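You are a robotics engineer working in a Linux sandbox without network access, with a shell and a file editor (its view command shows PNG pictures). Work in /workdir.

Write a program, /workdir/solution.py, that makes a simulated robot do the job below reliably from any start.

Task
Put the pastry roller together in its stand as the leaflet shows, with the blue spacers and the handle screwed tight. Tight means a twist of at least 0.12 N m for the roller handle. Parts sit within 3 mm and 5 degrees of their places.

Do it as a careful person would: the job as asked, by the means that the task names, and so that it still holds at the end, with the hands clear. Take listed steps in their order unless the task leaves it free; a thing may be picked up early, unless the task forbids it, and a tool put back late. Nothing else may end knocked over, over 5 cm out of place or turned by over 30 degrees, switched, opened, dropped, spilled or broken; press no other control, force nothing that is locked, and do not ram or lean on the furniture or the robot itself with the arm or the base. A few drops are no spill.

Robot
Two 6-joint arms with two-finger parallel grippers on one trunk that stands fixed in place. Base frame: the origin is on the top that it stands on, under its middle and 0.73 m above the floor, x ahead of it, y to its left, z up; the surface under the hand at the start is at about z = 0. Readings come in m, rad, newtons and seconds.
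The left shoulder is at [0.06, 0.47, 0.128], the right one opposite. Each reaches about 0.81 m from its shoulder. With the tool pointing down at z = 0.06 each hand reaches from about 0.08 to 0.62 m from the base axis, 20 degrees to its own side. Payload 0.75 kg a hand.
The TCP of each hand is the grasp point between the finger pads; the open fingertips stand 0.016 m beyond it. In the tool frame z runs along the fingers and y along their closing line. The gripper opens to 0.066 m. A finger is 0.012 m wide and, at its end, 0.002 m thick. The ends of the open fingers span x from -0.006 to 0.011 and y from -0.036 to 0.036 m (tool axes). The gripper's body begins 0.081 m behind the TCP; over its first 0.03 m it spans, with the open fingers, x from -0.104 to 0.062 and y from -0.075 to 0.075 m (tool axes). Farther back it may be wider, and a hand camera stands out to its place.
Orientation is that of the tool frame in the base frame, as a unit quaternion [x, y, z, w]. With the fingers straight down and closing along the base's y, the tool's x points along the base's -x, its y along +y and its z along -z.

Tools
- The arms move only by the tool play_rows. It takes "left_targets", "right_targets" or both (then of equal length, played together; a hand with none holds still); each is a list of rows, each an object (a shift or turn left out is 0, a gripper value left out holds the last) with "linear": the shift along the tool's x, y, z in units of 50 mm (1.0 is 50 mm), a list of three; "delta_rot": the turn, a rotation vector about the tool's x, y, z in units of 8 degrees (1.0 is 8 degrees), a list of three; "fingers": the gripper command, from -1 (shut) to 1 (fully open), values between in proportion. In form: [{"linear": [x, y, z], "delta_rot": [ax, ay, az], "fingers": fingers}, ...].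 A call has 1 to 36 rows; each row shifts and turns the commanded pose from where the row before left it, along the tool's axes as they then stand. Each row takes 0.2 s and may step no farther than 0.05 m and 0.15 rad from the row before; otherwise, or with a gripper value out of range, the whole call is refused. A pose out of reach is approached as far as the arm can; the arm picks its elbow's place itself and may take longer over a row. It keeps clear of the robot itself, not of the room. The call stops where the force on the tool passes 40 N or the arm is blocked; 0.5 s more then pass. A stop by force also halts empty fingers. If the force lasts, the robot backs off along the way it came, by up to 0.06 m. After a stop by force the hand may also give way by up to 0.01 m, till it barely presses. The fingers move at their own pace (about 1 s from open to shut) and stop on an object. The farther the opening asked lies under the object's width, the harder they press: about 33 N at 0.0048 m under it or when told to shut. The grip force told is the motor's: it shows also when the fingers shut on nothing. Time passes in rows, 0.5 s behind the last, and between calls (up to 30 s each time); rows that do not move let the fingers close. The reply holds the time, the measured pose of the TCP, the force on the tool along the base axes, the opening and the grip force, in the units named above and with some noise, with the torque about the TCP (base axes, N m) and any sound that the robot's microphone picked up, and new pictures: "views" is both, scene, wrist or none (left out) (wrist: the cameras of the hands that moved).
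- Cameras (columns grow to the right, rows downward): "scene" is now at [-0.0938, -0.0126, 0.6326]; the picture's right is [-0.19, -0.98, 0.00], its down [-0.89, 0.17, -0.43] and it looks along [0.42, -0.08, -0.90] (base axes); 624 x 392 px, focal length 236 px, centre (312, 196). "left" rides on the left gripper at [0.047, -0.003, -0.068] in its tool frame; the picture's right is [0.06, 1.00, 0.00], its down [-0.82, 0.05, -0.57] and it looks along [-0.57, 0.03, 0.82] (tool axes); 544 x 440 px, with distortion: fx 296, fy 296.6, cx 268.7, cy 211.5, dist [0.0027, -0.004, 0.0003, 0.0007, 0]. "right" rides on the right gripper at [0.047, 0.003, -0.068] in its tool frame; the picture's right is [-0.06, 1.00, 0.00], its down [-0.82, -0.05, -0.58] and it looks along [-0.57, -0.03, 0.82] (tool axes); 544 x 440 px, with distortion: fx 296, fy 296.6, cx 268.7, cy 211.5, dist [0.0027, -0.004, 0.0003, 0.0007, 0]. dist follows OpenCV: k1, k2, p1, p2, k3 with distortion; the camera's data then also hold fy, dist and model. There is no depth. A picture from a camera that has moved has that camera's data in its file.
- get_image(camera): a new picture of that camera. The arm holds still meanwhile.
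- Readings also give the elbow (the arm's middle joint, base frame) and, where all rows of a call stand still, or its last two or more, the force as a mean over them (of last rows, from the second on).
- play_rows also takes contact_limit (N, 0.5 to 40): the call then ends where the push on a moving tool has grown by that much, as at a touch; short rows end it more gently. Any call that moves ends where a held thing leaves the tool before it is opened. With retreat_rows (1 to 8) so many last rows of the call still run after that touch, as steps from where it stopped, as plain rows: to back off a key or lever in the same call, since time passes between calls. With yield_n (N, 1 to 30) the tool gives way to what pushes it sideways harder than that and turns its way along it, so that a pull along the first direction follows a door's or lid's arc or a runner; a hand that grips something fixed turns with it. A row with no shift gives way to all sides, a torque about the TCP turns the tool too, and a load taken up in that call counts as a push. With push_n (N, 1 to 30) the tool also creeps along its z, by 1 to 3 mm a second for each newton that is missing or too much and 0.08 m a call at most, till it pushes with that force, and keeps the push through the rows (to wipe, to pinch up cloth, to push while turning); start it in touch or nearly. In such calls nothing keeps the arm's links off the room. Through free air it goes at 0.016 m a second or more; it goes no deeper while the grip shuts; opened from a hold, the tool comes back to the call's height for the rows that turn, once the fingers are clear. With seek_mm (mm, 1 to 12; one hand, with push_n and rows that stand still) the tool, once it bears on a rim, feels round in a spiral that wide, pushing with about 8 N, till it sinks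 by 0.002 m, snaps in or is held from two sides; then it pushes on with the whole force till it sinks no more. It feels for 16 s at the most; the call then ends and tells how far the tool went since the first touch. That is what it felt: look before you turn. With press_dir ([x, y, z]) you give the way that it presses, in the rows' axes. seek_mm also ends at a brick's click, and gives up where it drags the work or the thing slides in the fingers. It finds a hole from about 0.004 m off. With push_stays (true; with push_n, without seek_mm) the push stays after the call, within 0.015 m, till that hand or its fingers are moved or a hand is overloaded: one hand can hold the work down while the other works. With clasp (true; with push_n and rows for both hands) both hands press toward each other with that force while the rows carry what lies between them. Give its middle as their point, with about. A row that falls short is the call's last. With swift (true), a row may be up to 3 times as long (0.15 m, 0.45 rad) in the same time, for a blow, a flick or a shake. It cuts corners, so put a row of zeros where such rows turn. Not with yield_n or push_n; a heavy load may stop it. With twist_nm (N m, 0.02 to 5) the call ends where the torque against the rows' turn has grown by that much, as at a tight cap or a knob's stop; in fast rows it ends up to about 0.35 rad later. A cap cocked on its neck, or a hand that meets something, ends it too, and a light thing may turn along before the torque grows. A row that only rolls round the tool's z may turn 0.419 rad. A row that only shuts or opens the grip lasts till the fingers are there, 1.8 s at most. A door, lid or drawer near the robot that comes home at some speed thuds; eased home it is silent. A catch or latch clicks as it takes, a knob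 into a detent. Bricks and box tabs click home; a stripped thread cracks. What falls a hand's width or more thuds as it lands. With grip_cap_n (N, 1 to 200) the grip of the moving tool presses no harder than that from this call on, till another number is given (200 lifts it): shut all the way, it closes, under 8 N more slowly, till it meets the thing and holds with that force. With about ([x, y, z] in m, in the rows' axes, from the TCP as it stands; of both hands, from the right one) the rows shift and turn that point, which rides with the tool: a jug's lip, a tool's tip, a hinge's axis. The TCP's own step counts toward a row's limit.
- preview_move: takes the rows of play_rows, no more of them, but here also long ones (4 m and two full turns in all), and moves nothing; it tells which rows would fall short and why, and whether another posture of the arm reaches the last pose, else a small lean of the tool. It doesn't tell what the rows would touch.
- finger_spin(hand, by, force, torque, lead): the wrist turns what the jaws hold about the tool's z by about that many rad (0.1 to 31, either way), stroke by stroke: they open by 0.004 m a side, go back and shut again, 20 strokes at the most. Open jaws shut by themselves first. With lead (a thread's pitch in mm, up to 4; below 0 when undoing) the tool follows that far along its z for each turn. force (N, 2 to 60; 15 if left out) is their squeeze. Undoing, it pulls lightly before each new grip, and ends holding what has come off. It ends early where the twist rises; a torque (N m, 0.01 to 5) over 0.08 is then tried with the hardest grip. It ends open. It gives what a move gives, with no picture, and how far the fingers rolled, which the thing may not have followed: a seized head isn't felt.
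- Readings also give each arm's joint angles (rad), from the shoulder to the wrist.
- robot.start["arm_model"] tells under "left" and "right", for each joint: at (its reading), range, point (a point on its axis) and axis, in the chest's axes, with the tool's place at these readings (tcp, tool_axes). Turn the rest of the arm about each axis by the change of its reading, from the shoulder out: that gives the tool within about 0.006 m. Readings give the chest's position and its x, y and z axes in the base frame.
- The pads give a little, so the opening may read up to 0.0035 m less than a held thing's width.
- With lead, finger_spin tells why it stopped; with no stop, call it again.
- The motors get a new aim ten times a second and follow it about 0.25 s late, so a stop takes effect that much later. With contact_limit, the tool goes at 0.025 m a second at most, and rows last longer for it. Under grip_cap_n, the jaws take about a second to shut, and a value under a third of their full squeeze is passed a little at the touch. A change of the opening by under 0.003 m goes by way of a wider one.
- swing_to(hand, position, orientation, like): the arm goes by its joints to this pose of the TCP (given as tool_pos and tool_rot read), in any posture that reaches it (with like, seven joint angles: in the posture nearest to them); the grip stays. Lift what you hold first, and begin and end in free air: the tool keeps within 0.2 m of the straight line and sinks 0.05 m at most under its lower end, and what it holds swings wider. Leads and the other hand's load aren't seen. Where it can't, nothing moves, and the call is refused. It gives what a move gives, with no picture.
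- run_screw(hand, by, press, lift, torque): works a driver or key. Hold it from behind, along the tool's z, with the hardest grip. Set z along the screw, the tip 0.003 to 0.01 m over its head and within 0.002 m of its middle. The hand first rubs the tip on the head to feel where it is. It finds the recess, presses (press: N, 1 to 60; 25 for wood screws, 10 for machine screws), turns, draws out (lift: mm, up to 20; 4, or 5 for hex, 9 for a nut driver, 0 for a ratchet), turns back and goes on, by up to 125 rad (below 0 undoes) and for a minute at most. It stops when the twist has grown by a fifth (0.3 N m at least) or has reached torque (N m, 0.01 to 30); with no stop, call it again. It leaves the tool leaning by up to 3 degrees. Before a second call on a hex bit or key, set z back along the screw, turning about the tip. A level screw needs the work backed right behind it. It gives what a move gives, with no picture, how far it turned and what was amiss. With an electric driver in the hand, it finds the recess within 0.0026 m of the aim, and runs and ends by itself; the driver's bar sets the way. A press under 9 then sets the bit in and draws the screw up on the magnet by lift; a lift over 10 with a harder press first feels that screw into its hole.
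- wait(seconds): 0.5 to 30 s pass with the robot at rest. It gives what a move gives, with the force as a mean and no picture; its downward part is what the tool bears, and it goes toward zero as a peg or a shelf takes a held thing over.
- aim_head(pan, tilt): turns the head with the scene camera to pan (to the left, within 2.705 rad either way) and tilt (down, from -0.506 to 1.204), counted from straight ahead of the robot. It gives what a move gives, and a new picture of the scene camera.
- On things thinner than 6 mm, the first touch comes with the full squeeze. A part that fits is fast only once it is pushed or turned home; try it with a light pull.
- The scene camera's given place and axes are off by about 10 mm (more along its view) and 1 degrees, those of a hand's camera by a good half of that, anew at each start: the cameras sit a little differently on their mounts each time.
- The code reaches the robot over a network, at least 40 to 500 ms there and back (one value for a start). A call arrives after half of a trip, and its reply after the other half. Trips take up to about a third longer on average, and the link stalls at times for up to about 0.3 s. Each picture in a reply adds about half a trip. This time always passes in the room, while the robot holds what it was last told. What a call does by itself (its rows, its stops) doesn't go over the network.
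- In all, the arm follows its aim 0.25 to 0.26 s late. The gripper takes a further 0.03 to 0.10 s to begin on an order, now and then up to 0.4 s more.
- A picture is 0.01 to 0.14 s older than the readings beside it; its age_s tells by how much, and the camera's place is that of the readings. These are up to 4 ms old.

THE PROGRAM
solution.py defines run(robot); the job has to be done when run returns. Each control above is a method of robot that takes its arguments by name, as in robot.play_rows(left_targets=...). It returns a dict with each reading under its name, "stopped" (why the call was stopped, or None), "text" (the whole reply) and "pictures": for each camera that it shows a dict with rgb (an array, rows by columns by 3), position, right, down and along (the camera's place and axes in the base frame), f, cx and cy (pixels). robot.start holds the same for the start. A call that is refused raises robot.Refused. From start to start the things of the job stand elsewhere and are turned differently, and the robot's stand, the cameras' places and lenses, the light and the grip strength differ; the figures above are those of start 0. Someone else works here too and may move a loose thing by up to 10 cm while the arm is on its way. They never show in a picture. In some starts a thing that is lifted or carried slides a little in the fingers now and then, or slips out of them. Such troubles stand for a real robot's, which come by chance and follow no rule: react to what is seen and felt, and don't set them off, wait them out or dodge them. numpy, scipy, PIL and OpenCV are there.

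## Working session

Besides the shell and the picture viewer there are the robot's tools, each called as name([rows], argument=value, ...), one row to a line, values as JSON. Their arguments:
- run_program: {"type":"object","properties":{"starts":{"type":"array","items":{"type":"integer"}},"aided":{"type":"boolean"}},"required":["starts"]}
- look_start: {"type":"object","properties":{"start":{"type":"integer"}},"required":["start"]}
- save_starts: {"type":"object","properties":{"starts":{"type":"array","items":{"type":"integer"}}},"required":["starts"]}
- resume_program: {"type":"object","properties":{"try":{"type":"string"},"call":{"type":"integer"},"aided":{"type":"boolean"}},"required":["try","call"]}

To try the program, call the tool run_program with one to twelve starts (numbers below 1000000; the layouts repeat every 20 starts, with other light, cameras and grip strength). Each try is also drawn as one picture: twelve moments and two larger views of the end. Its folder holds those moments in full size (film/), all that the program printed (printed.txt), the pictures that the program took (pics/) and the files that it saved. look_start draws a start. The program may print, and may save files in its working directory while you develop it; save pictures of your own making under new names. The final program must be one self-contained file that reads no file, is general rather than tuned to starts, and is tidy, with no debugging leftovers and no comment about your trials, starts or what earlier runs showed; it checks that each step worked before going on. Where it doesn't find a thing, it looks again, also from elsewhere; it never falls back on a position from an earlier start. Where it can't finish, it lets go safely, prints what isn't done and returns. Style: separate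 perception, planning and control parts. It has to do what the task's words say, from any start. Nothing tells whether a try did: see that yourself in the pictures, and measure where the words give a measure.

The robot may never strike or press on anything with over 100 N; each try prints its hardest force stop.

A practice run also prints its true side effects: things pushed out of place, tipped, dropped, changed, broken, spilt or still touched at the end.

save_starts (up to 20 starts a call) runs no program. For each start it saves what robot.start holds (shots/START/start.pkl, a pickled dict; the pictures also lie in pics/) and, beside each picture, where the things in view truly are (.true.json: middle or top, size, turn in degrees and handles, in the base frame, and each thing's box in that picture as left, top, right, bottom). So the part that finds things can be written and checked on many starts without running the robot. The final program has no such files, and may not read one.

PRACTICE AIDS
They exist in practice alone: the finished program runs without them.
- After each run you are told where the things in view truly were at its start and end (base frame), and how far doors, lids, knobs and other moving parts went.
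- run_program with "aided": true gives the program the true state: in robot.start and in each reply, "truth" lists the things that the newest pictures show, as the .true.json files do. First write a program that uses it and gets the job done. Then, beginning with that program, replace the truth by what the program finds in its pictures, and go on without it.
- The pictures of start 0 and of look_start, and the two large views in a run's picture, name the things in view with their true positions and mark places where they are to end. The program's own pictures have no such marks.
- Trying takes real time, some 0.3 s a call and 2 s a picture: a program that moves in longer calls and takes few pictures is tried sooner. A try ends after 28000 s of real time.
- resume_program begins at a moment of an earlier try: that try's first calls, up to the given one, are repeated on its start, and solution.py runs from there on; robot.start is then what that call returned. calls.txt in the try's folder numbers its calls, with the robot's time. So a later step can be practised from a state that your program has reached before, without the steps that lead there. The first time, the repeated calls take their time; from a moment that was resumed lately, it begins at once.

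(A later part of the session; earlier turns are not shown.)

```bash
cd /workdir && cat src/c_planning.py
```

```text
# ======================================================================================
# Planning
# ======================================================================================

def box_points(xs, ys, zs, step=14):
    axes = [np.linspace(a, b, int(np.ceil((b - a) / step)) + 1) for a, b in (xs, ys, zs)]
    grid = np.stack(np.meshgrid(*axes), -1).reshape(-1, 3)
    return grid[((grid == grid.min(0)) | (grid == grid.max(0))).any(1)] * MM


# The hand without its fingers: slide, camera, wrist, and the housing opposite the camera.
HAND_BODY = np.vstack([
    box_points((-28, 28), (-75, 75), (-110, -68)),
    box_points((35, 62), (-12, 12), (-84, -64), 8),
    box_points((-35, 35), (-35, 35), (-230, -125), 24),
    np.array([(x, y, z) for y in range(-39, 40, 13) for x, z in (
        (-40, -104), (-53, -98), (-66, -92), (-80, -86), (-93, -93), (-105, -101), (-111, -113),
        (-112, -126), (-90, -137), (-65, -145))]) * MM])
CAMERA_PLACE = np.array([47, 0, -68]) * MM


def lean(heading, tilt):
    """The hand with PINCH at the origin, tilted to point along the heading, the camera on top.

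    A negative tilt points it the other way, with the camera underneath.
    """
    return turn(Z, heading + np.pi) @ turn(Y, np.pi + tilt) @ shift(*-PINCH)


def surface_points(shape):
    return np.vstack([rim_points(part, z, 1)[0][::2] for part in shape.sections
                      for z in np.linspace(part.low, part.high, 2 + int((part.high - part.low) / 0.02))])


def clearance(bench, linkage, q, gap, load=None, taking=None):
    """Spare room in each posture; the fingers may meet the floor and the thing they are taking."""
    hands = linkage.hand(q)
    levels = np.array([np.interp(np.linspace(-16, 58, 11) * MM, -FINGER[:, 0], column)
                       for column in FINGER.T]).T
    tips = np.vstack([finger_corners(gap, side, levels).reshape(-1, 3) for side in (1, -1)])
    if load:
        tips = np.vstack([tips, apply(load.pose, surface_points(load.shape))])
    forearm = apply(linkage.elbow(q), np.linspace(0, linkage.fore, 9)[:, None] * UP)
    spare = np.full(len(q), 0.05)
    for points, margin, over_floor, skip in ((apply(hands, tips), 1 * MM, -3 * MM, taking),
                                             (apply(hands, HAND_BODY), 7 * MM, 7 * MM, None),
                                             (forearm, 45 * MM, 45 * MM, None)):
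        height = points[..., Z] - bench.floor(points) - over_floor
        spare = np.minimum(spare, np.minimum(bench.room(points, skip) - margin, height).min(-1))
    return spare


def joint_line(start, end, step=0.05):
    return np.linspace(start, end, int(np.abs(end - start).max() / step) + 2)


def straight_line(linkage, start, end, step=5 * MM):
    """Postures that take the hand from one pose to another along a straight line."""
    six = as_six(inv(start) @ end)
    count = int(max(norm(six[:3]) / step, norm(six[3:]) / 0.05)) + 2
    return linkage.joints(start @ nudge(np.linspace(0, 1, count)[:, None] * six))


def plan_route(bench, linkage, start, goal, gap, load=None, margin=12 * MM):
    """The lowest way from posture to posture that keeps clear: up, across and down again."""
    first, last = linkage.hand(start), linkage.hand(goal)
    ends = clearance(bench, linkage, np.array([start, goal]), gap, load)

    def lift(pose, z, spare):
        leg = straight_line(linkage, pose, shift(z=max(z - pose[Z, 3], 0)) @ pose, 10 * MM)
        good = linkage.freedom(leg) > min(0, linkage.freedom(leg[0])) - 0.01
        good &= clearance(bench, linkage, leg, gap, load) > min(margin, spare) - 2 * MM
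        return leg[:max(1, np.cumprod(good).sum())]

    for drawn_in in (0, 0.3, 0.6):
        for z in np.arange(min(first[Z, 3], last[Z, 3]), 0.48, 0.04):
            up, down = lift(first, z, ends[0]), lift(last, z, ends[1])
            via = (up[-1] + down[-1]) / 2 + drawn_in * np.array([0, -1, 0.8, 0, 0.2, 0])
            across = np.vstack([joint_line(up[-1], via), joint_line(via, down[-1])])
            places = linkage.hand(across)[:, None, :3, 3]
            gone = norm(places - np.array([first, last])[:, :3, 3], axis=-1)
            needed = np.minimum((ends - 2 * MM + 0.2 * gone).min(1), margin)
            if (clearance(bench, linkage, across, gap, load) > needed).all():
                return np.vstack([up, across, down[::-1]])
    if margin > 0:
        return plan_route(bench, linkage, start, goal, gap, load, 0)
    raise Setback("there is no clear way for the arm")


def park_posture(linkage):
    x, y = linkage.shoulder[:2]
    return linkage.joints(shift(x + 0.24, y + 0.03 * np.sign(y), 0.25) @ lean(np.pi, 0))


def tour_postures(bench, linkage, heights, count, random):
    """Postures, as unlike each other as may be, from which a hand's camera sees the board."""
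    tries, side = 700, np.sign(linkage.shoulder[Y])
    hands = lean(random.uniform(-np.pi, np.pi, tries), random.uniform(-15, 35, tries) * DEG)
    looks = (hands @ linkage.mount)[:, :3, Z]
    targets = apply(bench.board.pose, random.uniform((-.06, -.03, 0), (.03, .2, 0), (tries, 3)) * (1, side, 1))
    hands[:, :3, 3] = targets + looks * (random.uniform(*heights, tries) / looks[:, Z])[:, None]
    q = linkage.joints(hands)
    q = q[linkage.freedom(q) > 0.1]
    q = q[clearance(bench, linkage, q, FULL_GAP) > 0.03]
    chosen = [q[:, 5].argmin(), q[:, 5].argmax()]
    while len(chosen) < count:
        apart = norm((q[:, None] - q[chosen]) * (1, 1.5, 1, 1.5, 1.5, 0.5), axis=-1)
        chosen.append(apart.min(1).argmax())
    return sorted(q[chosen], key=lambda posture: posture[5])


def drawn_back(hands, share=1.0):
    """The poses from which hands reach in: up and back, in the plane between their fingers."""
    across = hands[..., :3, Y]
    back, up = unit(np.cross(across, UP)), unit(UP - across * across[..., Z:])
    wristward = 0.1 * hands[..., :3, X] - hands[..., :3, Z]
    back *= np.sign((back * wristward).sum(-1, keepdims=True))
    return frame(position=np.asarray(share)[..., None] * (40 * MM * back + 55 * MM * up)) @ hands


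def effort(bench, linkage, hands, gap, taking=None):
    """The cost of each row of hand poses; infinite where one is out of reach or has no room."""
    q = linkage.joints(hands)
    freedom = linkage.freedom(q).min(1)
    able = (freedom > 0) & (np.abs(np.diff(q, axis=1)) < 1.5).all((1, 2))
    spare = np.full(len(q), -1.0)
    if able.any():
        room = clearance(bench, linkage, q[able].reshape(-1, 6), gap, taking=taking)
        spare[able] = room.reshape(able.sum(), -1).min(1)
    cost = np.exp(-np.abs(freedom) / 0.15) + np.exp(-np.abs(spare) / (5 * MM))
    return np.where(spare > 0, cost + 2 * linkage.levers(q)[:, 0, 0] + 0.2 * np.abs(q[:, 0, 3]), np.inf)


@dataclass(frozen=True)
class Hold:
    """How a part is held: how far up, how wide it is there, and the hand's tilts, best first."""
    height: float
    width: float
    tilts: tuple


HOLDS = {WHEEL: Hold(15 * MM, 22 * MM, (29, 20, 38, 10)),
         SPACER: Hold(3.2 * MM, 24 * MM, (29, 20, 38, 10)),
         AXLE: Hold(76 * MM, 8 * MM, (-27, -35)),
         HANDLE: Hold(14 * MM, 24 * MM, (-15, -23, -31, -6))}
LYING_TILTS = (-55, 55, -70, 70, -85, 85)
TAKING_PLAY, LEAVING_PLAY = 20 * MM, 12 * MM  # how much wider than a part the fingers open
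APPROACH = 10 * MM


def grasps(thing, tilt):
    """The poses, in a thing's own frame, in which a hand of this tilt to its axis can take it."""
    headings = np.arange(30, 390, 60 if thing.shape is HANDLE else 15) * DEG
    options = shift(z=HOLDS[thing.shape].height) @ lean(headings, tilt)
    if thing.lying:
        options = shift(z=2 * MM) @ options @ shift(z=3 * MM)
        if thing.shape.bore:
            options = np.concatenate([options, shift(z=thing.shape.height) @ turn(X, np.pi) @ options])
    return options


def plan_grasp(bench, postures, thing, plan_use):
    """The arm's linkage and the grasp that suit both taking a thing and its use, or None.

    postures tells for each linkage how it stands now.
    """
    best, hold = (np.inf, None), HOLDS[thing.shape]
    for rank, tilt in enumerate(LYING_TILTS if thing.lying else hold.tilts):
        options = grasps(thing, tilt * DEG)
        hands = drawn_back(thing.pose @ options[:, None], (0, 0.2, 0.5, 1))
        for linkage, q in postures.items():
            costs = 0.6 * rank + effort(bench, linkage, hands, hold.width + TAKING_PLAY, thing)
            costs += 0.25 * np.sqrt(np.abs(linkage.joints(hands[:, -1]) - q).max(1))
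            for i in np.argsort(costs)[:4 if thing.shape is AXLE else 1]:
                if costs[i] < best[0]:
                    use = plan_use(bench.without(thing), linkage, Thing(thing.shape, inv(options[i])))
                    best = min(best, (costs[i] + use[0], (linkage, options[i])), key=lambda pair: pair[0])
    return best[1]


def right_way_up(load):
    """The load's pose; a ring is alike at both ends, and its foot is the end away from the hand."""
    if load.shape.bore and load.pose[Z, Z] > 0:
        return load.pose @ shift(z=load.shape.height) @ turn(X, np.pi)
    return load.pose


def beside(load):
    """Two shifts of the hand, sideways and level, that show its camera what is under the load."""
    pose = right_way_up(load)
    level = unit(np.cross(pose[:3, Z], (0, 1, 0)))
    sight_normal = np.array([np.cos(18 * DEG), 0, np.sin(18 * DEG)])
    off = (pose[:3, 3] - APPROACH * pose[:3, Z] - CAMERA_PLACE) @ sight_normal
    slope = level @ sight_normal
    along = np.clip(off * slope / (slope ** 2 + 0.02), -30 * MM, 90 * MM)
    return frame(position=along * level + np.array([(0, 45, 0), (0, -45, 0)]) * MM)


def plan_mounting(bench, linkage, load):
    """Cost and pose of the load at the entry, turned so that the arm can bring it down there."""
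    poses = bench.entry @ turn(Z, np.arange(0, 360, 60 if load.shape is AXLE else 10) * DEG)
    depth = min(bench.entry[Z, 3] - bench.seat[Z, 3], 60 * MM)
    hands = poses[:, None] @ shift(z=np.array([APPROACH, -depth])) @ inv(right_way_up(load))
    hands = np.concatenate([hands[:, :1] @ beside(load), hands, drawn_back(hands[:, 1:])], 1)
    costs = effort(bench, linkage, hands, HOLDS[load.shape].width + LEAVING_PLAY)
    return costs.min(), poses[costs.argmin()]


def plan_depth(bench, linkage, load, entry):
    """How far the hand can lead a part down before its own body would meet the axle's tip."""
    depths = np.linspace(0, bench.entry[Z, 3] - bench.seat[Z, 3], 40)
    q = linkage.joints(entry @ shift(z=-depths) @ inv(load.pose))
    clear = clearance(bench, linkage, q, HOLDS[load.shape].width) > 0
    return depths[np.cumprod(clear | (depths < 60 * MM)).sum() - 1]


def plan_standing(bench, linkage, load):
    """Cost and pose of the load upright on a free spot of the board, best where both arms reach."""
    spots = apply(bench.board.pose, np.insert(square_grid(0.12, 0.035) * (1, 2.2), Z, 0, 1))
    room = bench.room(spots + 10 * MM * UP)
    costs = 3 * norm(spots[:, :2] - (0.2, 0), axis=1) + 3 * np.exp(-(room - 0.03) / 0.02)
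    chosen = np.argsort(costs + 10 * (room < 0.035))[:8]
    poses = (frame(position=spots[chosen, None]) @ turn(Z, np.arange(12) * 30 * DEG)).reshape(-1, 4, 4)
    hands = drawn_back(poses[:, None] @ inv(right_way_up(load)), (0, 0.5, 1))
    costs = costs[chosen].repeat(12) + effort(bench, linkage, hands, HOLDS[load.shape].width + LEAVING_PLAY)
    return costs.min(), poses[costs.argmin()]


def spin_posture(linkage, handle, tilt):
    """The posture with the fingers along two flats and the wrist's axis through the handle's."""
    foot = handle.pose[:3, 3]
    inward = np.arctan2(*(linkage.shoulder - foot)[[Y, X]])
    tool = shift(*foot) @ shift(z=13 * MM) @ lean(inward, -tilt) @ shift(PINCH[X])
    q = linkage.joints(tool @ linkage.mount @ nudge(linkage.errors[14:]) @ linkage.jaws)
    q[5] += wrap(yaw_of(linkage.hand(q)) - yaw_of(handle.pose) - 30 * DEG, 60 * DEG)
    return q


def plan_spin(linkages, handle):
    """The linkage that can stand most upright over the handle, and the tilt that it needs."""
    for tilt in np.arange(20) * DEG:
        for linkage in linkages:
            if linkage.freedom(spin_posture(linkage, handle, tilt)) > 0.1:
                return linkage, tilt
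    raise Setback("the stand is too far away to turn the handle")
```

```bash
cd /workdir && cat src/d_control.py src/e_job.py src/z_dev.py
```

```text
# ======================================================================================
# Control
# ======================================================================================

class Arm:
    """Drives one soft arm in joint space, aiming each joint past its sag and its friction."""

    def __init__(self, robot, name):
        self.robot, self.name, self.reply = robot, name, robot.start
        camera = View(robot.start["pictures"][name]).pose
        self.linkage = Linkage(robot.start["arm_model"][name], robot.start["chest position"],
                               inv(self.read_pose) @ camera)
        self.aim = self.q - self.lag(self.q, np.zeros(6))
        self.aim_known = False
        self.trim = np.zeros((2, 6))  # learnt extra lag of each joint, going down and going up
        self.load = None  # the held thing, posed in the hand's frame

    def reading(self, name):
        return np.array(self.reply[f"{self.name}_{name}"])

    @property
    def read_pose(self):
        return frame(Rotation.from_quat(self.reading("tool_rot")).as_matrix(), self.reading("tool_pos"))

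    @property
    def q(self):
        return self.linkage.read_joints(self.read_pose)

    @property
    def hand(self):
        return self.linkage.hand(self.q)

    @property
    def gap(self):
        return float(self.reading("finger_gap"))

    def lag(self, q, way):
        """How far beyond its aim each joint comes to rest after moving this way."""
        reach = self.linkage.levers(q)[0]
        sag = np.array([0, 2 + 38 * reach, 7, 0, 0, 0])
        friction = np.array([2, 4 + 27 * reach, 11, 4, 6, 4])
        return (sag - friction * way) / 1000

    def play(self, aims, gap=None, **options):
        """Sends one row for each aimed posture. Returns why the robot stopped, if it did."""
        rows, last = [], self.linkage.read_pose(self.aim)
        for aim in aims:
            six = as_six(inv(last) @ self.linkage.read_pose(aim))
            count = int(max(norm(six[:3]) / 0.045, norm(six[3:]) / 0.145)) + 1
            for pose in self.linkage.read_pose(np.linspace(self.aim, aim, count + 1)[1:]):
                six, last = as_six(inv(last) @ pose), pose
                rows.append({"linear": (six[:3] / 0.05).tolist(), "delta_rot": (six[3:] / (8 * DEG)).tolist()})
            self.aim = aim
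        if gap is not None:
            rows[0]["fingers"] = float(np.clip(2 * gap / FULL_GAP - 1, -1, 1))
        views = options.pop("views", "none")
        while rows:
            batch, rows = rows[:36], rows[36:]
            self.reply = self.robot.play_rows(**{f"{self.name}_targets": batch}, **options,
                                              views="none" if rows else views)
            if self.reply["stopped"]:
                self.aim, self.aim_known = self.q - self.lag(self.q, np.zeros(6)), False
                return self.reply["stopped"]
        return None

    def swing(self, q):
        """Goes to a nearby posture by an absolute order, after which the aim is known exactly."""
        aim = q - self.lag(q, np.zeros(6))
        pose = self.linkage.read_pose(aim)
        self.reply = self.robot.swing_to(
            hand=self.name, position=pose[:3, 3].tolist(),
            orientation=Rotation.from_matrix(pose[:3, :3]).as_quat().tolist(),
            like=np.insert(aim * self.linkage.signs, 2, 0).tolist())
        self.aim, self.aim_known = aim, True

    def aims_for(self, path):
        """The aims that make the joints pass through these postures; unmoved joints keep theirs."""
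        aims, aim, anchor, way = [], self.aim, path[0], np.zeros(6)
        for q in path[1:]:
            moving = (np.abs(q - anchor) > 0.0015) | ((q - anchor) * way > 0)
            way, anchor = np.where(moving, np.sign(q - anchor), way), np.where(moving, q, anchor)
            aim = np.where(moving, q - self.lag(q, way) - np.where(way > 0, *self.trim[::-1]), aim)
            aims.append(aim)
        return aims, way

    def paced(self, path, pace):
        """The path resampled to one posture a row, at most pace apart, easing in and out."""
        poses = self.linkage.read_pose(path)
        six = as_six(inv(poses[:-1]) @ poses[1:])
        rows = np.r_[0, np.cumsum(np.maximum(norm(six[:, :3], axis=1) / pace,
                                             norm(six[:, 3:], axis=1) / 0.12) + 1e-9)]
        steps = np.r_[0, 0.5, np.ones(max(int(rows[-1]), 1)), 0.5, 0.2]
        moments = np.cumsum(steps) * rows[-1] / steps.sum()
        return np.stack([np.interp(moments, rows, joint) for joint in path.T], 1)

    def follow(self, path, pace=0.03, free=True, **options):
        """Moves through the postures; in free air it learns from where the joints end up."""
        path = self.paced(path, pace) if pace else path
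        aims, way = self.aims_for(path)
        stopped = self.play(aims + aims[-1:], **options)
        if free and not stopped:
            slid = np.nonzero((path[-1] - path[-4:][0]) * way > 0.012)[0]
            miss = np.clip(self.q - path[-1], -0.015, 0.015)
            self.trim[(way[slid] > 0).astype(int), slid] += 0.7 * miss[slid]
        return stopped

    def slide(self, goal, pace=0.015, **options):
        """Moves the hand to a pose along a straight line."""
        return self.follow(straight_line(self.linkage, self.hand, goal), pace, **options)

    def stiff_wrist(self, goal, point):
        """The posture that brings a point of the hand to its goal by the three big joints alone."""
        q, wanted = self.q, apply(goal, point[None])[0]
        for _ in range(3):
            places = apply(self.linkage.hand(q + 1e-5 * np.eye(4, 6, -1)), point[None])[:, 0]
            q[:3] += np.linalg.solve((places[1:] - places[0]).T / 1e-5, wanted - places[0])
        return q

    def settle(self, goal, point=PINCH, across=0.5 * MM, height=1.5 * MM, tries=8):
        """Brings a point of the hand close to its goal. Stuck joints get a short run-up."""
        for attempt in range(tries + 1):
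            miss = (apply(self.hand, point[None]) - apply(goal, point[None]))[0]
            q, target = self.q, self.linkage.joints(goal)
            askew = np.abs(target - q)[3:].max() > 0.008 + 0.001 * attempt
            if attempt == tries or (not askew and norm(miss[:2]) < across and abs(miss[Z]) < height):
                return miss
            if askew:
                redo = np.abs(target - q) > (0.002, 0.002, 0.002, 0.005, 0.005, 0.005)
            else:
                target = self.stiff_wrist(goal, point)
                redo = np.abs(target - q) > np.r_[1.2 * across, np.full(2, min(2 * across, height)), 1, 1, 1]
                redo[np.abs(target - q).argmax()] = True
            target = np.where(redo, target, q)
            run_up = redo * np.array([0.014, 0.014, 0.014, 0.02, 0.02, 0.02])
            self.follow(np.vstack([q, target - np.outer([1, 1, 0.6, 0.25, 0], run_up)]), pace=None)

    def grip(self, gap):
        self.play([self.aim], gap=gap)

    def look(self):
        self.play([self.aim], views="wrist")
        view = View(self.reply["pictures"][self.name])
        tool = frame((view.pose @ inv(self.linkage.mount))[:3, :3], self.reading("tool_pos"))
        return view.ride(self.linkage, self.linkage.read_joints(tool), self.gap)


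# ======================================================================================
# The job
# ======================================================================================

STACK = (WHEEL, SPACER, WHEEL, SPACER, WHEEL, SPACER, WHEEL)
SOCKET_DEPTH = 34 * MM
MAST = Shape("mast", (section(45, 0, 40), section(30, 40, 300)))
ARM_BASE = Shape("arm base", (section(100, 0, 30), section(65, 30, 160)))


def six(pose):
    return as_six(pose) * np.repeat([1000, 1 / DEG], 3)


class Job:
    def __init__(self, robot):
        self.robot = robot
        self.arms = [Arm(robot, name) for name in ("left", "right")]
        self.bench = self.scene = self.stand = self.axle = None
        self.stack = []

    # ---- Getting about

    def travel(self, arm, q, gap=None, margin=12 * MM):
        for other in self.arms:
            if other is not arm:
                self.park(other)
        self.go(arm, q, gap, margin)

    def go(self, arm, q, gap=None, margin=12 * MM):
        route = plan_route(self.bench, arm.linkage, arm.q, q, max(arm.gap, gap or 0), arm.load, margin)
        if arm.follow(route, gap=gap):
            raise Setback("the arm was stopped on its way")

    def park(self, arm):
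        rest = park_posture(arm.linkage)
        if np.abs(arm.q - rest).max() > 0.15:
            self.go(arm, rest, margin=25 * MM)
        if not arm.aim_known:
            arm.swing(rest)

    # ---- Finding things

    def tour(self, arm, heights, count):
        postures = tour_postures(self.bench, arm.linkage, heights, count)
        views = []
        for q in postures[::-1 if arm.q[5] > 0 else 1]:
            self.travel(arm, q, FULL_GAP, 25 * MM)
            views.append(arm.look())
        return views

    def take_stock(self, views):
        bench = self.bench
        charts = [Chart(view, bench.board) for view in views]
        bench.things = []
        for shape, count in ((STAND, 1), (RED_SPACER, 3), (SPACER, 3), (WHEEL, 4), (AXLE, 1), (HANDLE, 1)):
            bench.things += find(shape, count, charts, bench.things + bench.robot_parts)
            if shape is AXLE:
                cup = Thing(CUP, shift(*bench.things[-1].pose[:2, 3], BOARD_TOP))
                dbg('cup', refine(cup, views, bench.things))
                bench.things.append(cup)
        for t in bench.things: dbg(t.shape.name, six(t.pose))

    def survey(self):
        for arm in self.arms:
            arm.slide(shift(z=max(0, 0.26 - arm.hand[Z, 3])) @ arm.hand, free=False)
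            arm.follow(joint_line(arm.q, park_posture(arm.linkage)), free=False, gap=FULL_GAP)
            arm.swing(park_posture(arm.linkage))
        self.scene = View(self.robot.aim_head(pan=0, tilt=1.0)["pictures"]["scene"])
        parts = [Thing(MAST, shift())] + [Thing(ARM_BASE, shift(*arm.linkage.shoulder[:2])) for arm in self.arms]
        bench = self.bench = Bench(Chart(self.scene).board(), parts)
        views = [self.scene]
        self.take_stock(views)
        for arm in self.arms[::-1]:
            for heights, count, searches in (((0.24, 0.28), 6, (45, 15, 0)), ((0.06, 0.12), 4, (15, 0))):
                views += self.tour(arm, heights, count)
                dbg('jaws', find_jaws([view for view in views if view.linkage is arm.linkage]))
                landmarks = [t for t in bench.things if t.upright and t.shape in (STAND, RED_SPACER, SPACER, WHEEL)]
                dbg('calibrated', calibrate(views, [bench.board] + landmarks, searches), arm.linkage.errors * 1000)
                self.take_stock(views)
        self.stand = bench.of(STAND)[0]

    # ---- Taking things

    def pick(self, thing, use):
        hold = HOLDS[thing.shape]
        linkage, grasp = plan_grasp(self.bench, [arm.linkage for arm in self.arms], thing, use)
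        arm = next(arm for arm in self.arms if arm.linkage is linkage)
        self.travel(arm, linkage.joints(shift(z=HOVER) @ thing.pose @ grasp), hold.opening)
        before, views = thing.pose, [arm.look()]
        dbg('pick', thing.shape.name, arm.name, arm.q, hunt(thing, views, 10 * MM), refine(thing, views, self.bench.things), six(inv(before) @ thing.pose))
        if thing.shape is not HANDLE:
            grasp = turn(Z, yaw_of(inv(thing.pose) @ before)) @ grasp
        goal = thing.pose @ grasp
        arm.slide(shift(z=3 * MM) @ goal, 8 * MM)
        dbg('settle', arm.settle(goal, across=1.0 * MM, height=0.8 * MM) * 1000)
        hand = arm.hand
        arm.grip(0)
        dbg('gap', arm.gap * 1000, arm.reading('grip_force'), six(inv(hand) @ arm.hand))
        arm.load = Thing(thing.shape, inv(arm.hand) @ thing.pose)
        self.bench.things.remove(thing)
        arm.slide(shift(z=45 * MM) @ arm.hand, 8 * MM)
        self.see_load(arm, arm.look())
        return arm

    def see_load(self, arm, view):
        hand = view.pose @ arm.linkage.jaws
        held = Thing(arm.load.shape, hand @ arm.load.pose)

        def place(x):
            held.pose = hand @ shift(*PINCH) @ nudge(x) @ shift(*-PINCH) @ arm.load.pose
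        adjust([(view, held)], place, np.r_[1 * MM, 0.7 * MM, 1 * MM, 1 * DEG, 1.5 * DEG, 1 * DEG], (8, 5, 3, 2, 2))
        if held.shape is AXLE:
            find_flats(held, [view], doubt=12 * DEG)
        dbg('load', support([view], held), six(inv(hand @ arm.load.pose) @ held.pose), 'gap', arm.gap * 1000)
        arm.load.pose = inv(hand) @ held.pose
        return held

    # ---- The steps

    def plan_seating(self, linkage, load):
        return plan_placing(self.bench, linkage, load, self.stand.pose @ shift(z=STAND.height), SOCKET_DEPTH,
                            range(0, 360, 60), [self.stand])

    def seat_axle(self):
        axle = self.bench.of(AXLE)[0]
        others = [t for t in self.bench.things if t is not axle]

        def use(linkage, load):
            self.bench.things = others
            plan = self.plan_seating(linkage, load)
            self.bench.things = others + [axle]
            return plan
        arm = self.pick(axle, use)
        seat = inv(self.stand.pose) @ self.plan_seating(arm.linkage, arm.load)[1]
        goal = lambda z: self.stand.pose @ seat @ shift(z=z) @ inv(arm.load.pose)
        self.travel(arm, arm.linkage.joints(goal(14 * MM)))
        for _ in range(2):
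            view = arm.look()
            held = self.see_load(arm, view)
            before = self.stand.pose
            adjust([(view, self.stand)], *placer({self.stand: spread(1, 0, 0, 0)}), (4, 2, 2), [held])
            dbg('stand', support([view], self.stand, [held]), six(inv(before) @ self.stand.pose))
            dbg('settle', arm.settle(goal(4 * MM), arm.load.pose[:3, 3], across=0.7 * MM) * 1000)
        checkpoint(self, 'above socket')
        for z in range(0, -50, -4):
            arm.slide(goal(z * MM), 2 * MM, free=False)
            now = six(inv(self.stand.pose @ seat) @ arm.hand @ arm.load.pose)
            dbg('down', z, now, arm.reading('contact_force'))
            if now[Z] - z > 5:
                break
        held = self.see_load(arm, arm.look())
        if now[Z] > -20:
            raise Setback('blocked')
        arm.grip(HOLDS[AXLE].opening)
        arm.load, self.axle = None, held
        self.bench.things.append(held)
        before = held.pose
        adjust([(arm.look(), held)], *placer({held: spread(1, 3, 1, 3)}), (6, 4, 2, 2), self.bench.things)
        dbg('axle', six(inv(self.stand.pose @ seat) @ held.pose))
        arm.slide(shift(z=0.09) @ arm.hand)
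        arm.look()

    def plan_threading(self, linkage, load):
        place = shift(*apply(self.axle.pose, UP * AXLE.height)[0])
        depth = min(AXLE.height - 64 * MM - sum(t.shape.height for t in self.stack), 80 * MM)
        return plan_placing(self.bench, linkage, load, place, depth, range(0, 360, 10), [self.axle] + self.stack)

    def see_tip(self, arm):
        top = self.plan_threading(arm.linkage, arm.load)[1]
        sides = sorted(beside(top @ shift(z=APPROACH) @ inv(arm.load.pose)), key=lambda hand: norm((hand - arm.hand)[:3, 3]))
        self.travel(arm, arm.linkage.joints(sides[0]))
        views = [arm.look()]
        arm.slide(sides[1])
        views.append(arm.look())
        tip = Thing(TIP, self.axle.pose @ shift(z=AXLE.height))
        for view in views:
            view.cover(self.see_load(arm, view))
        before = tip.pose
        score = hunt(tip, views, 3.5 * MM)
        adjust([(view, tip) for view in views], *placer({tip: spread(2, 1.5, 0, 0)}), (3, 2, 2))
        dbg('tip', score, support(views, tip), six(inv(before) @ tip.pose), arm.q)
        return frame(top[:3, :3], tip.pose[:3, 3])

    def thread_ring(self, shape, off=(0, 0)):
        ring = min(self.bench.of(shape), key=lambda t: norm(t.middle - self.stand.middle) + (t in self.stack))
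        arm = self.pick(ring, self.plan_threading)
        top = self.see_tip(arm)
        goal = lambda z, o=0: top @ shift(*np.multiply(off, o * MM), z) @ inv(arm.load.pose)
        now = lambda: six(inv(top) @ arm.hand @ arm.load.pose)
        arm.slide(goal(8 * MM, 1))
        dbg('settle', arm.settle(goal(4 * MM, 1), arm.load.pose[:3, 3], across=0.5 * MM) * 1000)
        for z in (0, -4, -8):
            arm.slide(goal(z * MM, 1), 2 * MM, free=False)
            dbg('down', z, now(), arm.reading('contact_force'))
        if now()[Z] > -4:
            dbg('BLOCKED')
            arm.look()
            arm.slide(goal(8 * MM))
            self.see_load(arm, arm.look())
            dbg('settle', arm.settle(goal(4 * MM), arm.load.pose[:3, 3], across=0.5 * MM) * 1000)
            for z in (0, -4, -8):
                arm.slide(goal(z * MM), 2 * MM, free=False)
                dbg('down', z, now(), arm.reading('contact_force'))
            if now()[Z] > -4:
                arm.look()
                raise Setback('blocked')
        seat = 64 * MM + sum(t.shape.height for t in self.stack)
        end = max(seat - AXLE.height + MM, -84 * MM - HOLDS[shape].height)
        for z in np.linspace(-8 * MM, end, 2 + int(-end / 0.025))[1:]:
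            arm.slide(goal(z), 5 * MM, free=False)
            dbg('down', z * 1000, now(), arm.reading('contact_force'))
        arm.grip(HOLDS[shape].width + 10 * MM)
        arm.load = None
        arm.slide(shift(z=14 * MM - end) @ arm.hand, 10 * MM)
        ring = Thing(shape, self.axle.pose @ shift(z=seat))
        view = arm.look()
        adjust([(view, ring)], *placer({ring: spread(2, 8, 0, 0)}), (5, 3, 2), [self.axle])
        dbg('placed', support([view], ring, [self.axle]), six(inv(self.axle.pose @ shift(z=seat)) @ ring.pose))
        ring.pose = self.axle.pose @ shift(z=seat)
        self.stack.append(ring)
        self.bench.things.append(ring)


# ---- dev only
import pickle as _pk, time as _tm, traceback as _tb, os as _os
np.set_printoptions(precision=2, suppress=True, linewidth=200)
def _pack(r):
    r=dict(r)
    if 'pictures' in r: r['pictures']={c:dict(p,rgb=cv2.imencode('.png',p['rgb'])[1]) for c,p in r['pictures'].items()}
    return r
def _unpack(r):
    r=dict(r)
    if 'pictures' in r: r['pictures']={c:dict(p,rgb=cv2.imdecode(p['rgb'],1)) for c,p in r['pictures'].items()}
    return r
class Rec:
    def __init__(s,robot): s.r=robot;s.start=robot.start;s.Refused=robot.Refused;s.log=[('start',{},_pack(robot.start))]
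    def __getattr__(s,n):
        def f(**kw):
            try: t=_tm.time();r=getattr(s.r,n)(**kw);r['real']=_tm.time()-t
            except s.Refused as e:
                s.log.append((n,kw,{'refused':str(e)}));raise
            s.log.append((n,kw,_pack(r)))
            if r.get('stopped'): dbg('STOPPED',r['stopped'])
            for l in r.get('text','').split('\n'):
                if 'sound' in l or 'heard' in l: dbg('SOUND',l)
            return r
        return f
_REC=[None];_LINES=[]
def dbg(*a):
    l=f'[{len(_REC[0].log)-1 if _REC[0] else 0}] '+' '.join(f'{x:.2f}' if isinstance(x,(float,np.floating)) else str(x) for x in a)
    _LINES.append(l)
    if _os.environ.get('DEVPRINT'): print(l)
class _P(_pk.Pickler):
    def persistent_id(s,o):
        if isinstance(o,Rec): return ('robot',)
        if isinstance(o,type) and globals().get(o.__name__) is o: return ('g',o.__name__)
        if isinstance(o,Shape):
            for k,v in globals().items():
                if v is o: return ('g',k)
    def reducer_override(s,o):
        if globals().get(type(o).__name__) is type(o) and type(o) is not partial:
            d=dict(o.__dict__)
            if isinstance(o,View): d.update(image=None,known_slopes={})
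            import copyreg
            return (copyreg._reconstructor,(type(o),object,None),d)
        return NotImplemented
def _setstate(s,d): s.__dict__.update(d);s.image=cv2.GaussianBlur(s.rgb.astype(np.float32),(0,0),0.7)
View.__setstate__=_setstate
def checkpoint(job,name):
    if _REC[0] and not _os.environ.get('OFFLINE'):
        n=len(_REC[0].log)-1;_P(open(f'ck_{n}.pkl','wb')).dump(job);dbg('CHECKPOINT',name)
def restore(path):
    _REC[0].log=_pk.load(open(_os.path.dirname(path)+'/log.pkl','rb'))[:int(path.split('_')[-1][:-4])+1]
    class U(_pk.Unpickler):
        def persistent_load(s,p): return _REC[0] if p[0]=='robot' else globals()[p[1]]
    return U(open(path,'rb')).load()
_run=run
def run(robot):
    rec=_REC[0]=Rec(robot);t=_tm.time();c=_tm.process_time()
    try: _run(rec)
    except Exception: print(_tb.format_exc()[-250:]);_LINES.append(_tb.format_exc())
    finally:
        print('real %.0f s, cpu %.0f s'%(_tm.time()-t,_tm.process_time()-c))
        _pk.dump(rec.log,open('log.pkl','wb'));open('dbg.txt','w').write('\n'.join(_LINES)+'\n')
```

```bash
cd /workdir && cat rp.py xh.py x1.py mont.py; ls runs/017 runs/011
```

```text
"""offline helpers: replay of logs, overlays"""
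import pickle,glob,sys,os
os.environ.setdefault('DEVPRINT','1')
import lib
from lib import *
from mont import mont
def load(n,k=0):
    f=sorted(glob.glob(f'/workdir/runs/{int(n):03d}_*/log.pkl'))[k]
    return pickle.load(open(f,'rb'))
class Stop(BaseException): pass
class Replay:
    class Refused(Exception): pass
    def __init__(s,log,upto=None): s.log=log;s.i=0;s.start=lib._unpack(log[0][2]);s.upto=upto or len(log)
    def __getattr__(s,n):
        def f(**kw):
            s.i+=1
            if s.i>=s.upto: raise Stop('end')
            name,k,r=s.log[s.i]
            if name!=n or k.get('views')!=kw.get('views'): raise Stop(f'diverged at {s.i}: {n} vs {name}')
            if 'refused' in r: raise s.Refused(r['refused'])
            return lib._unpack(r)
        return f
def overlay(view,things,scale=2,others=(),crop=None,gain=1):
    im=cv2.resize(np.clip(view.rgb[...,::-1]*float(gain),0,255).astype(np.uint8),None,fx=scale,fy=scale,interpolation=cv2.INTER_CUBIC)
    for t in things:
        o=Outline(view,t,others)
        for p,m in zip(o.pixels,o.matched()):
            cv2.circle(im,tuple((((p+.5)*scale-.5)*16).astype(int)),16,(0,255,0) if m else (0,0,255),-1,cv2.LINE_AA,4)
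    if crop is not None:
        x,y,w,h=[int(c*scale) for c in crop];im=cv2.copyMakeBorder(im,h,h,w,w,cv2.BORDER_CONSTANT)[y+h-h//2:y+h+h//2,x+w-w//2:x+w+w//2]
    return im
def truth(log):
    T={}
    for n,k,r in log:
        for t in r.get('truth',[]) or []:
            T[(t['name'],tuple(np.round(t['centre'],3)))]=t
    return list(T.values())
def at(n,ck,k=0):
    """job restored at a checkpoint, and a function giving the view of any call"""
    log=load(n,k);d=os.path.dirname(sorted(glob.glob(f'/workdir/runs/{int(n):03d}_*/log.pkl'))[k])
    os.environ['OFFLINE']='1';R=Replay(log);R.i=ck;rec=lib._REC[0]=lib.Rec(R);rec.log=list(log[:ck+1])
    job=lib.restore(f'{d}/ck_{ck}.pkl')
    def view(i):
        r=lib._unpack(log[i][2]);(c,p),=r['pictures'].items();v=View(p)
        if c=='scene': v.pose=job.scene.pose;return v
        a=job.arms[c=='right'];tool=frame((v.pose @ inv(a.linkage.mount))[:3, :3], r[c+"_tool_pos"])
        return v.ride(a.linkage,a.linkage.read_joints(tool),r[c+'_finger_gap'])
    return job,view,log
def unroll(v,pose,z0,z1,half=18,s=10):
    """picture resampled on the plane through the axis that faces the camera; mm grid ticks"""
    eye=(inv(pose)@v.pose)[:3,3];u=unit(np.cross(UP,eye))
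    a,z=np.meshgrid(np.arange(-half,half,1/s),np.arange(z1,z0,-1/s))
    P=apply(pose,(a[...,None]*u+z[...,None]*UP)*MM)
    im=cv2.remap(np.ascontiguousarray(v.rgb[...,::-1]),v.pixels(P).astype(np.float32),None,cv2.INTER_CUBIC)
    for k in range(z0,z1):
        y=int((z1-k)*s);cv2.line(im,(0,y),(14 if k%5==0 else 6,y),(255,0,0),1)
        if k%5==0: cv2.putText(im,str(k),(14,y+4),0,.35,(255,0,0),1)
    for k in range(-half,half):
        x=int((k+half)*s);cv2.line(im,(x,0),(x,14 if k%5==0 else 6),(255,0,0),1)
    def circ(r,h,col=(0,255,0)):
        t=np.arange(0,360,8)*DEG;p=np.c_[r*np.cos(t),r*np.sin(t),np.full(len(t),h)]*MM;n=np.cross(u,UP)
        p=eye+(p-eye)*(-(eye@n)/((p-eye)@n))[:,None]
        for q in p/MM: cv2.circle(im,(int((q@u+half)*s),int((z1-q[2])*s)),1,col,-1)
    return im,circ
def topview(v,pose,z,half=14,s=16,gain=1):
    """picture resampled on the plane z (mm) of a pose; circ draws circles"""
    eye=(inv(pose)@v.pose)[:3,3]/MM
    x,y=np.meshgrid(np.arange(-half,half,1/s),np.arange(half,-half,-1/s))
    P=apply(pose,np.dstack([x,y,np.full(x.shape,z)])*MM)
    im=cv2.remap(np.ascontiguousarray(v.rgb[...,::-1]),v.pixels(P).astype(np.float32),None,cv2.INTER_CUBIC)
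    im=np.clip(im*float(gain),0,255).astype(np.uint8)
    def circ(r,h,col=(0,255,0)):
        t=np.arange(0,360,15)*DEG;p=np.c_[r*np.cos(t),r*np.sin(t),np.full(len(t),h)]
        p=eye+(p-eye)*(z-eye[2])/(h-eye[2])
        for q in p: cv2.circle(im,(int((q[0]+half)*s),int((half-q[1])*s)),1,col,-1)
    return im,circ
def aims_of(log,arms,i0,i1=None):
    """per call: arm, aims of all rows, q before, q after (from rows; re-anchored at swings)"""
    out=[];P={a.name:a.linkage.read_pose(a.aim) for a in arms};L={a.name:a.linkage for a in arms}
    def q(r,n): return L[n].read_joints(frame(Rotation.from_quat(r[n+'_tool_rot']).as_matrix(),r[n+'_tool_pos']))
    last=log[i0][2]
    for i in range(i0+1,i1 or len(log)):
        n,k,r=log[i]
        if 'left_tool_pos' not in r: continue
        if n=='swing_to': P[k['hand']]=frame(Rotation.from_quat(k['orientation']).as_matrix(),k['position'])
        for h in P:
            if h+'_targets' in k:
                A=[L[h].read_joints(P[h])]
                for row in k[h+'_targets']:
                    P[h]=P[h]@nudge(np.r_[np.array(row.get('linear',[0,0,0]))*.05,np.array(row.get('delta_rot',[0,0,0]))*8*DEG]);A.append(L[h].read_joints(P[h]))
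                out.append((i,h,np.array(A),q(last,h),q(r,h),np.delete(r[h+'_joint angles'],2)*L[h].signs))
        last=r
    return out
def tr(arm,names=('handle','axle','stand')):
    return ' | '.join(f"{t['name'][7]} {np.round(np.array(t['centre'])*1000).astype(int)} y{t['yaw']} t{t['tilt']}"+(f" {t['foot_top_z']}" if 'handle' in t['name'] else '') for t in arm.reply.get('truth',[]) if t['name'][7:] in names)+f" F{arm.reading('contact_force')} T{arm.reading('torque')} gap {arm.gap*1000:.1f}"
def roll(arm,angle,gap=None,step=0.41,pre=0,post=0,**opt):
    n=int(np.ceil(abs(angle)/step))
    rows=[{"delta_rot":[0,0,angle/n/(8*DEG)]} for _ in range(n)]
    if gap is not None: rows=[{"fingers":float(np.clip(2*gap/FULL_GAP-1,-1,1))}]+rows
    rows+=[{"linear":[0,0,0]}]*post
    arm.reply=arm.robot.play_rows(**{arm.name+'_targets':rows},**opt)
    arm.aim=arm.aim+np.eye(6)[5]*angle
    return arm.reply['stopped']
def spin_posture(arm,job,h,t):
    lk=arm.linkage
    tip=job.top[:3,3]
    bearing=np.arctan2(*(tip-lk.shoulder)[1::-1])
    ax=lk.mount@nudge(lk.errors[14:])@lk.jaws
    tool=shift(*tip)@shift(z=h)@lean(bearing+np.pi,-t)@shift(PINCH[0])
    return lk.joints(tool@ax)
def run(robot):
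    job = restore('/workdir/runs/012_start6/ck_343.pkl')
    arm=job.arms[1];top=job.top
    goal = lambda z,x=0,y=0: top @ shift(x,y,z) @ inv(arm.load.pose)
    now = lambda: six(inv(top) @ arm.hand @ arm.load.pose)
    for z in (-6,-2,2,6):
        arm.slide(goal(z * MM), 2 * MM, free=False)
        dbg('up', z, now(), tr(arm))
    if [t for t in arm.reply['truth'] if 'axle' in t['name']][0]['centre'][2]>.123: return
    for x,y in ((2,0),(0,-3),(0,0)):
        arm.slide(goal(6*MM,x*MM,y*MM))
        dbg('settle', arm.settle(goal(4 * MM,x*MM,y*MM), arm.load.pose[:3, 3], across=0.8 * MM,tries=3) * 1000,tr(arm))
        for z in (-3,-8,-13):
            arm.slide(goal(z * MM,x*MM,y*MM), 2 * MM, free=False)
            dbg('down', z, now(), tr(arm))
            if now()[Z]-z>6.5: break
    arm.grip(40*MM);arm.look();dbg(tr(arm))
import cv2, numpy as np, sys, os
def mont(fs,out,cols=3,scale=1.0):
    ims=[]
    for f in fs:
        im=cv2.imread(f) if isinstance(f,str) else f
        if scale!=1: im=cv2.resize(im,None,fx=scale,fy=scale,interpolation=cv2.INTER_CUBIC if scale>1 else cv2.INTER_AREA)
        if isinstance(f,str): cv2.putText(im,os.path.basename(f)[:-4],(3,14),0,0.5,(0,255,0),1)
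        ims.append(im)
    H=max(i.shape[0] for i in ims);W=max(i.shape[1] for i in ims)
    rows=(len(ims)+cols-1)//cols
    o=np.zeros((rows*H,min(cols,len(ims))*W,3),np.uint8)
    for k,im in enumerate(ims):
        o[k//cols*H:k//cols*H+im.shape[0],k%cols*W:k%cols*W+im.shape[1]]=im
    cv2.imwrite(out,o)
if __name__=='__main__':
    mont(sys.argv[3:],'v/m.png',int(sys.argv[1]),float(sys.argv[2]))
ls: cannot access 'runs/011': No such file or directory
```

```bash
cd /workdir && ls runs runs/011_start6 | head -60; head -150 runs/011_start6/dbg.txt | cut -c1-200
```

```text
runs:
002_start0
003_start6
004_start6
005_start26
006_start6
007_start6
008_start6
009_start6
010_start6
011_start6
012_start6
013_start6
014_start6
015_start6
016_start6
017_start6

runs/011_start6:
calls.txt
ck_182.pkl
ck_209.pkl
ck_237.pkl
ck_284.pkl
ck_315.pkl
ck_327.pkl
dbg.txt
film
film.png
log.pkl
pics
printed.txt
solution.py
[152] pick wheel right [ 0.86  0.33  1.74 -0.56  0.95 -1.63] 0.58 0.93 [0.11 0.25 0.47 0.   0.   0.  ]
[157] settle [ 0.53  0.04 -0.21]
[158] gap 20.80 33.3 [-0.69  0.63  0.31 -0.03  0.03 -0.36]
[160] load 0.86 [-0.06 -0.53  1.26 -0.19 -0.21  0.  ] gap 20.80
[164] load 0.75 [ 0.03  0.11  1.07  0.63  0.04 -0.  ] gap 20.80
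[164] load 0.79 [-0.03  0.07 -0.69  0.29 -0.13  0.  ] gap 20.80
[164] tip 0.48 0.83 [-0.38 -0.8  -0.42 -0.   -0.    0.  ] [ 1.34  0.31  1.15 -0.32  1.34 -2.31]
[172] settle [ 0.16  0.05 -0.9 ]
[173] down 0 [ 2.24  0.04  0.02 -0.15 -0.26 -0.11] [ 5.7 16.4  5. ]
[174] down -4 [ 1.11  0.33 -3.79 -0.14 -0.26 -0.1 ] [ 7.2 15.8  5.4]
[175] down -8 [ 1.3   1.07 -9.3  -0.12  0.13  0.22] [-1.8 -5.3  0.2]
[176] down -29.50 [  0.89  -1.63 -29.04  -0.2   -0.29  -0.26] [ 6.  15.5  4.4]
[177] down -51.00 [  0.75  -0.28 -50.     0.1   -0.18   0.08] [0.7 2.6 6.5]
[178] down -72.50 [  0.12  -0.17 -71.83   0.03  -0.2    0.01] [2.  2.8 6. ]
[179] down -94.00 [  1.05   0.35 -91.98   0.15  -0.49   0.11] [1.2 3.1 8.2]
[182] placed 0.95 [ 0.47 -0.11  6.49 -0.   -0.    0.  ]
[182] CHECKPOINT ring
[184] pick blue spacer right [ 0.92  0.49  1.52 -0.51  0.91 -1.87] 0.78 0.96 [ 0.11 -0.04 -0.05  0.    0.    0.  ]
[187] settle [ 0.34  0.36 -0.32]
[188] gap 22.60 32.4 [ 0.24  2.02  0.3  -0.5  -0.13  0.58]
[190] load 0.83 [ 0.47 -1.77 -1.39  0.12  0.21  0.03] gap 22.60
[194] load 0.67 [ 0.12  0.14 -0.43  0.5  -1.44  0.01] gap 22.50
[194] load 0.80 [-0.04  0.01 -0.4   0.01  0.02 -0.  ] gap 22.50
[194] tip 0.52 0.87 [-0.46 -0.83 -0.29 -0.   -0.    0.  ] [ 1.33  0.27  1.25 -0.31  1.26 -2.39]
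[200] settle [ 0.27 -0.05  0.86]
[201] down 0 [ 0.49  2.37 -1.03 -0.14  0.1  -0.01] [2.3 3.4 5.3]
[202] down -4 [ 0.78  1.97 -2.29  0.29 -0.03 -0.39] [ 5.1 16.5  6. ]
[203] down -8 [ 1.68  0.87 -5.28 -0.27 -0.46  0.13] [ 5.  15.3  5.5]
[204] down -30.00 [  0.22   0.68 -28.87   0.3   -0.14   0.06] [ 5.4 16.8  4.9]
[205] down -52.00 [  1.4   -0.41 -51.48  -0.08  -0.2    0.14] [0.2 3.8 6.5]
[206] down -74.00 [  0.78   0.92 -73.6    0.03  -0.18   0.  ] [2.3 0.7 5.9]
[209] placed 1.00 [ 0.27  0.11 -1.12 -0.   -0.    0.  ]
[209] CHECKPOINT ring
[212] pick wheel right [ 0.9  -0.15  2.39  0.65  0.98  1.35] 0.52 0.82 [0.99 1.02 0.47 0.   0.   0.  ]
[215] settle [-0.51  0.34  0.21]
[216] gap 19.80 33.1 [-0.05 -0.14  0.09  0.   -0.   -0.  ]
[218] load 0.80 [-0.26 -0.02  1.72 -0.41 -0.51 -0.  ] gap 19.80
[223] load 0.78 [-0.11 -0.1   1.12 -0.08  1.02  0.  ] gap 19.80
[223] load 0.79 [ 0.04 -0.03 -0.44  0.04 -0.02 -0.  ] gap 19.80
[223] tip 0.52 0.90 [-0.35 -0.9  -0.31 -0.   -0.    0.  ] [ 1.34  0.3   1.18 -0.34  1.32 -2.31]
[228] settle [-0.35 -0.29  0.3 ]
[229] down 0 [-0.43 -0.74  0.12 -0.09 -0.03 -0.38] [0.8 1.3 4.5]
[230] down -4 [-0.2  -1.03 -2.63 -0.05  0.21 -0.19] [ 6.7 17.5  5.2]
[231] down -8 [-0.75 -1.58 -5.89 -0.08  0.48 -0.23] [ 5.  15.4  6. ]
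[232] down -26.67 [ -0.38   1.23 -26.02  -0.07   0.07  -0.52] [-0.4  1.2  5. ]
[233] down -45.33 [ -0.54   0.66 -45.26   0.08   0.46  -0.49] [1.4 2.7 6.8]
[234] down -64.00 [ -1.43   0.56 -61.87   0.15   0.49  -0.34] [0.8 2.6 6.2]
[237] placed 0.99 [ 0.16 -0.22  5.99 -0.   -0.    0.  ]
[237] CHECKPOINT ring
[241] pick blue spacer left [-0.61 -0.07  2.35 -0.5   1.16 -0.83] 0.78 0.90 [ 1.06  0.05 -0.15  0.    0.    0.  ]
[246] settle [-0.73  0.21 -0.03]
[247] gap 21.90 32.5 [-0.45 -0.24 -0.14  0.23  0.15 -0.57]
[249] load 0.93 [-0.25  0.25 -1.18  0.02  0.18  0.  ] gap 21.90
[253] load 0.83 [ 0.18  0.15  0.43  0.94 -0.3   0.  ] gap 21.90
[253] load 0.85 [ 0.02 -0.14  0.76 -0.95  0.04 -0.  ] gap 21.90
[253] tip 0.47 0.90 [-0.03 -0.07  0.42 -0.   -0.    0.  ] [-0.88  0.35  1.14 -0.39  1.35 -2.26]
[262] settle [ 1.27 -0.25  0.35]
[263] down 0 [-2.64  0.31  1.45 -0.   -0.01 -0.1 ] [  9.6 -14.    5.5]
[264] down -4 [-3.34  0.21  1.54 -0.57  0.12 -0.  ] [  9.8 -12.5   5.9]
[265] down -8 [-5.48 -2.42  1.64 -1.34  0.88 -0.35] [ 5.5 -7.9 17.3]
[265] BLOCKED
[268] load 0.92 [-0.06  0.31 -2.96  1.06  1.01  0.  ] gap 21.90
[276] settle [-0.15 -0.07 -0.29]
[277] down 0 [-0.26 -0.06  0.66  0.   -0.03 -0.24] [  8.9 -14.1   5.3]
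[278] down -4 [ 0.37  0.05 -2.56 -0.12 -0.24 -0.09] [  8.4 -14.    4.8]
[279] down -8 [ 0.85  0.15 -5.86 -0.12 -0.25 -0.08] [  8.5 -13.1   4.9]
[280] down -26.00 [  0.89  -0.07 -25.5    0.13  -0.1   -0.12] [ 1.3 -1.4  5. ]
[281] down -44.00 [ -0.72   0.41 -43.74   0.11  -0.23  -0.07] [ 0.6 -1.2  5.6]
[284] placed 1.00 [ 0.3   0.39 -1.02 -0.   -0.    0.  ]
[284] CHECKPOINT ring
[287] pick wheel right [ 1.14 -0.17  2.41 -0.58  1.07 -1.07] 0.54 0.86 [0.34 1.14 0.51 0.   0.   0.  ]
[291] settle [-0.67  0.17  0.66]
[292] gap 20.70 33.8 [-0.2   0.81  1.09 -0.24  0.2  -0.29]
[294] load 0.88 [-0.21 -1.12  2.53 -0.35 -0.33 -0.01] gap 20.70
[298] load 0.74 [-0.02  0.    0.77  0.18 -0.55 -0.  ] gap 19.90
[298] load 0.77 [ 0.04  0.09 -0.75  0.26 -0.38  0.  ] gap 19.90
[298] tip 0.45 0.81 [-0.62 -0.81  0.29 -0.   -0.    0.  ] [ 1.34  0.36  1.09 -0.35  1.4  -2.25]
[307] settle [-0.43 -0.06 -0.49]
[308] down 0 [ 1.06 -0.46 -0.14 -0.17 -0.06  0.01] [1.7 3.  6.2]
[309] down -4 [ 0.52 -0.24 -4.   -0.11  0.1  -0.13] [ 6.1 17.8  5.9]
[310] down -8 [ 0.38  0.16 -7.37 -0.11 -0.06 -0.1 ] [ 7.1 18.2  6.5]
[311] down -21.00 [  0.81   0.91 -18.88   0.08  -0.25  -0.09] [ 4.3 16.   4.9]
[312] down -34.00 [  0.55   0.08 -31.71   0.06  -0.2    0.17] [ 4.3 16.7  4.5]
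[315] placed 0.96 [-0.15 -1.    3.8  -0.   -0.    0.  ]
[315] CHECKPOINT ring
[317] pick handle right [ 0.44  0.18  1.88  0.07  0.91 -0.19] 0.44 0.80 [  0.51   0.95   0.01   0.     0.   -16.  ]
[320] settle [ 0.2   0.06 -0.29]
[321] gap 23.30 33.1 [0.59 0.01 0.69 0.22 0.05 0.09]
[323] load 0.66 [ 2.56  1.85  0.73  2.45 -3.26 -0.6 ] gap 23.30
[327] load 0.80 [ 1.24 -0.11  0.15  0.4  -2.54 -0.41] gap 23.30
[327] load 0.78 [ 0.2  -0.17  0.04  0.17 -0.91 -0.14] gap 23.30
[327] tip 0.35 0.61 [-1.1  -0.75  0.32 -0.   -0.    0.  ] [ 1.2   0.81  0.25 -0.08  2.01  0.69]
[327] CHECKPOINT handle beside
```

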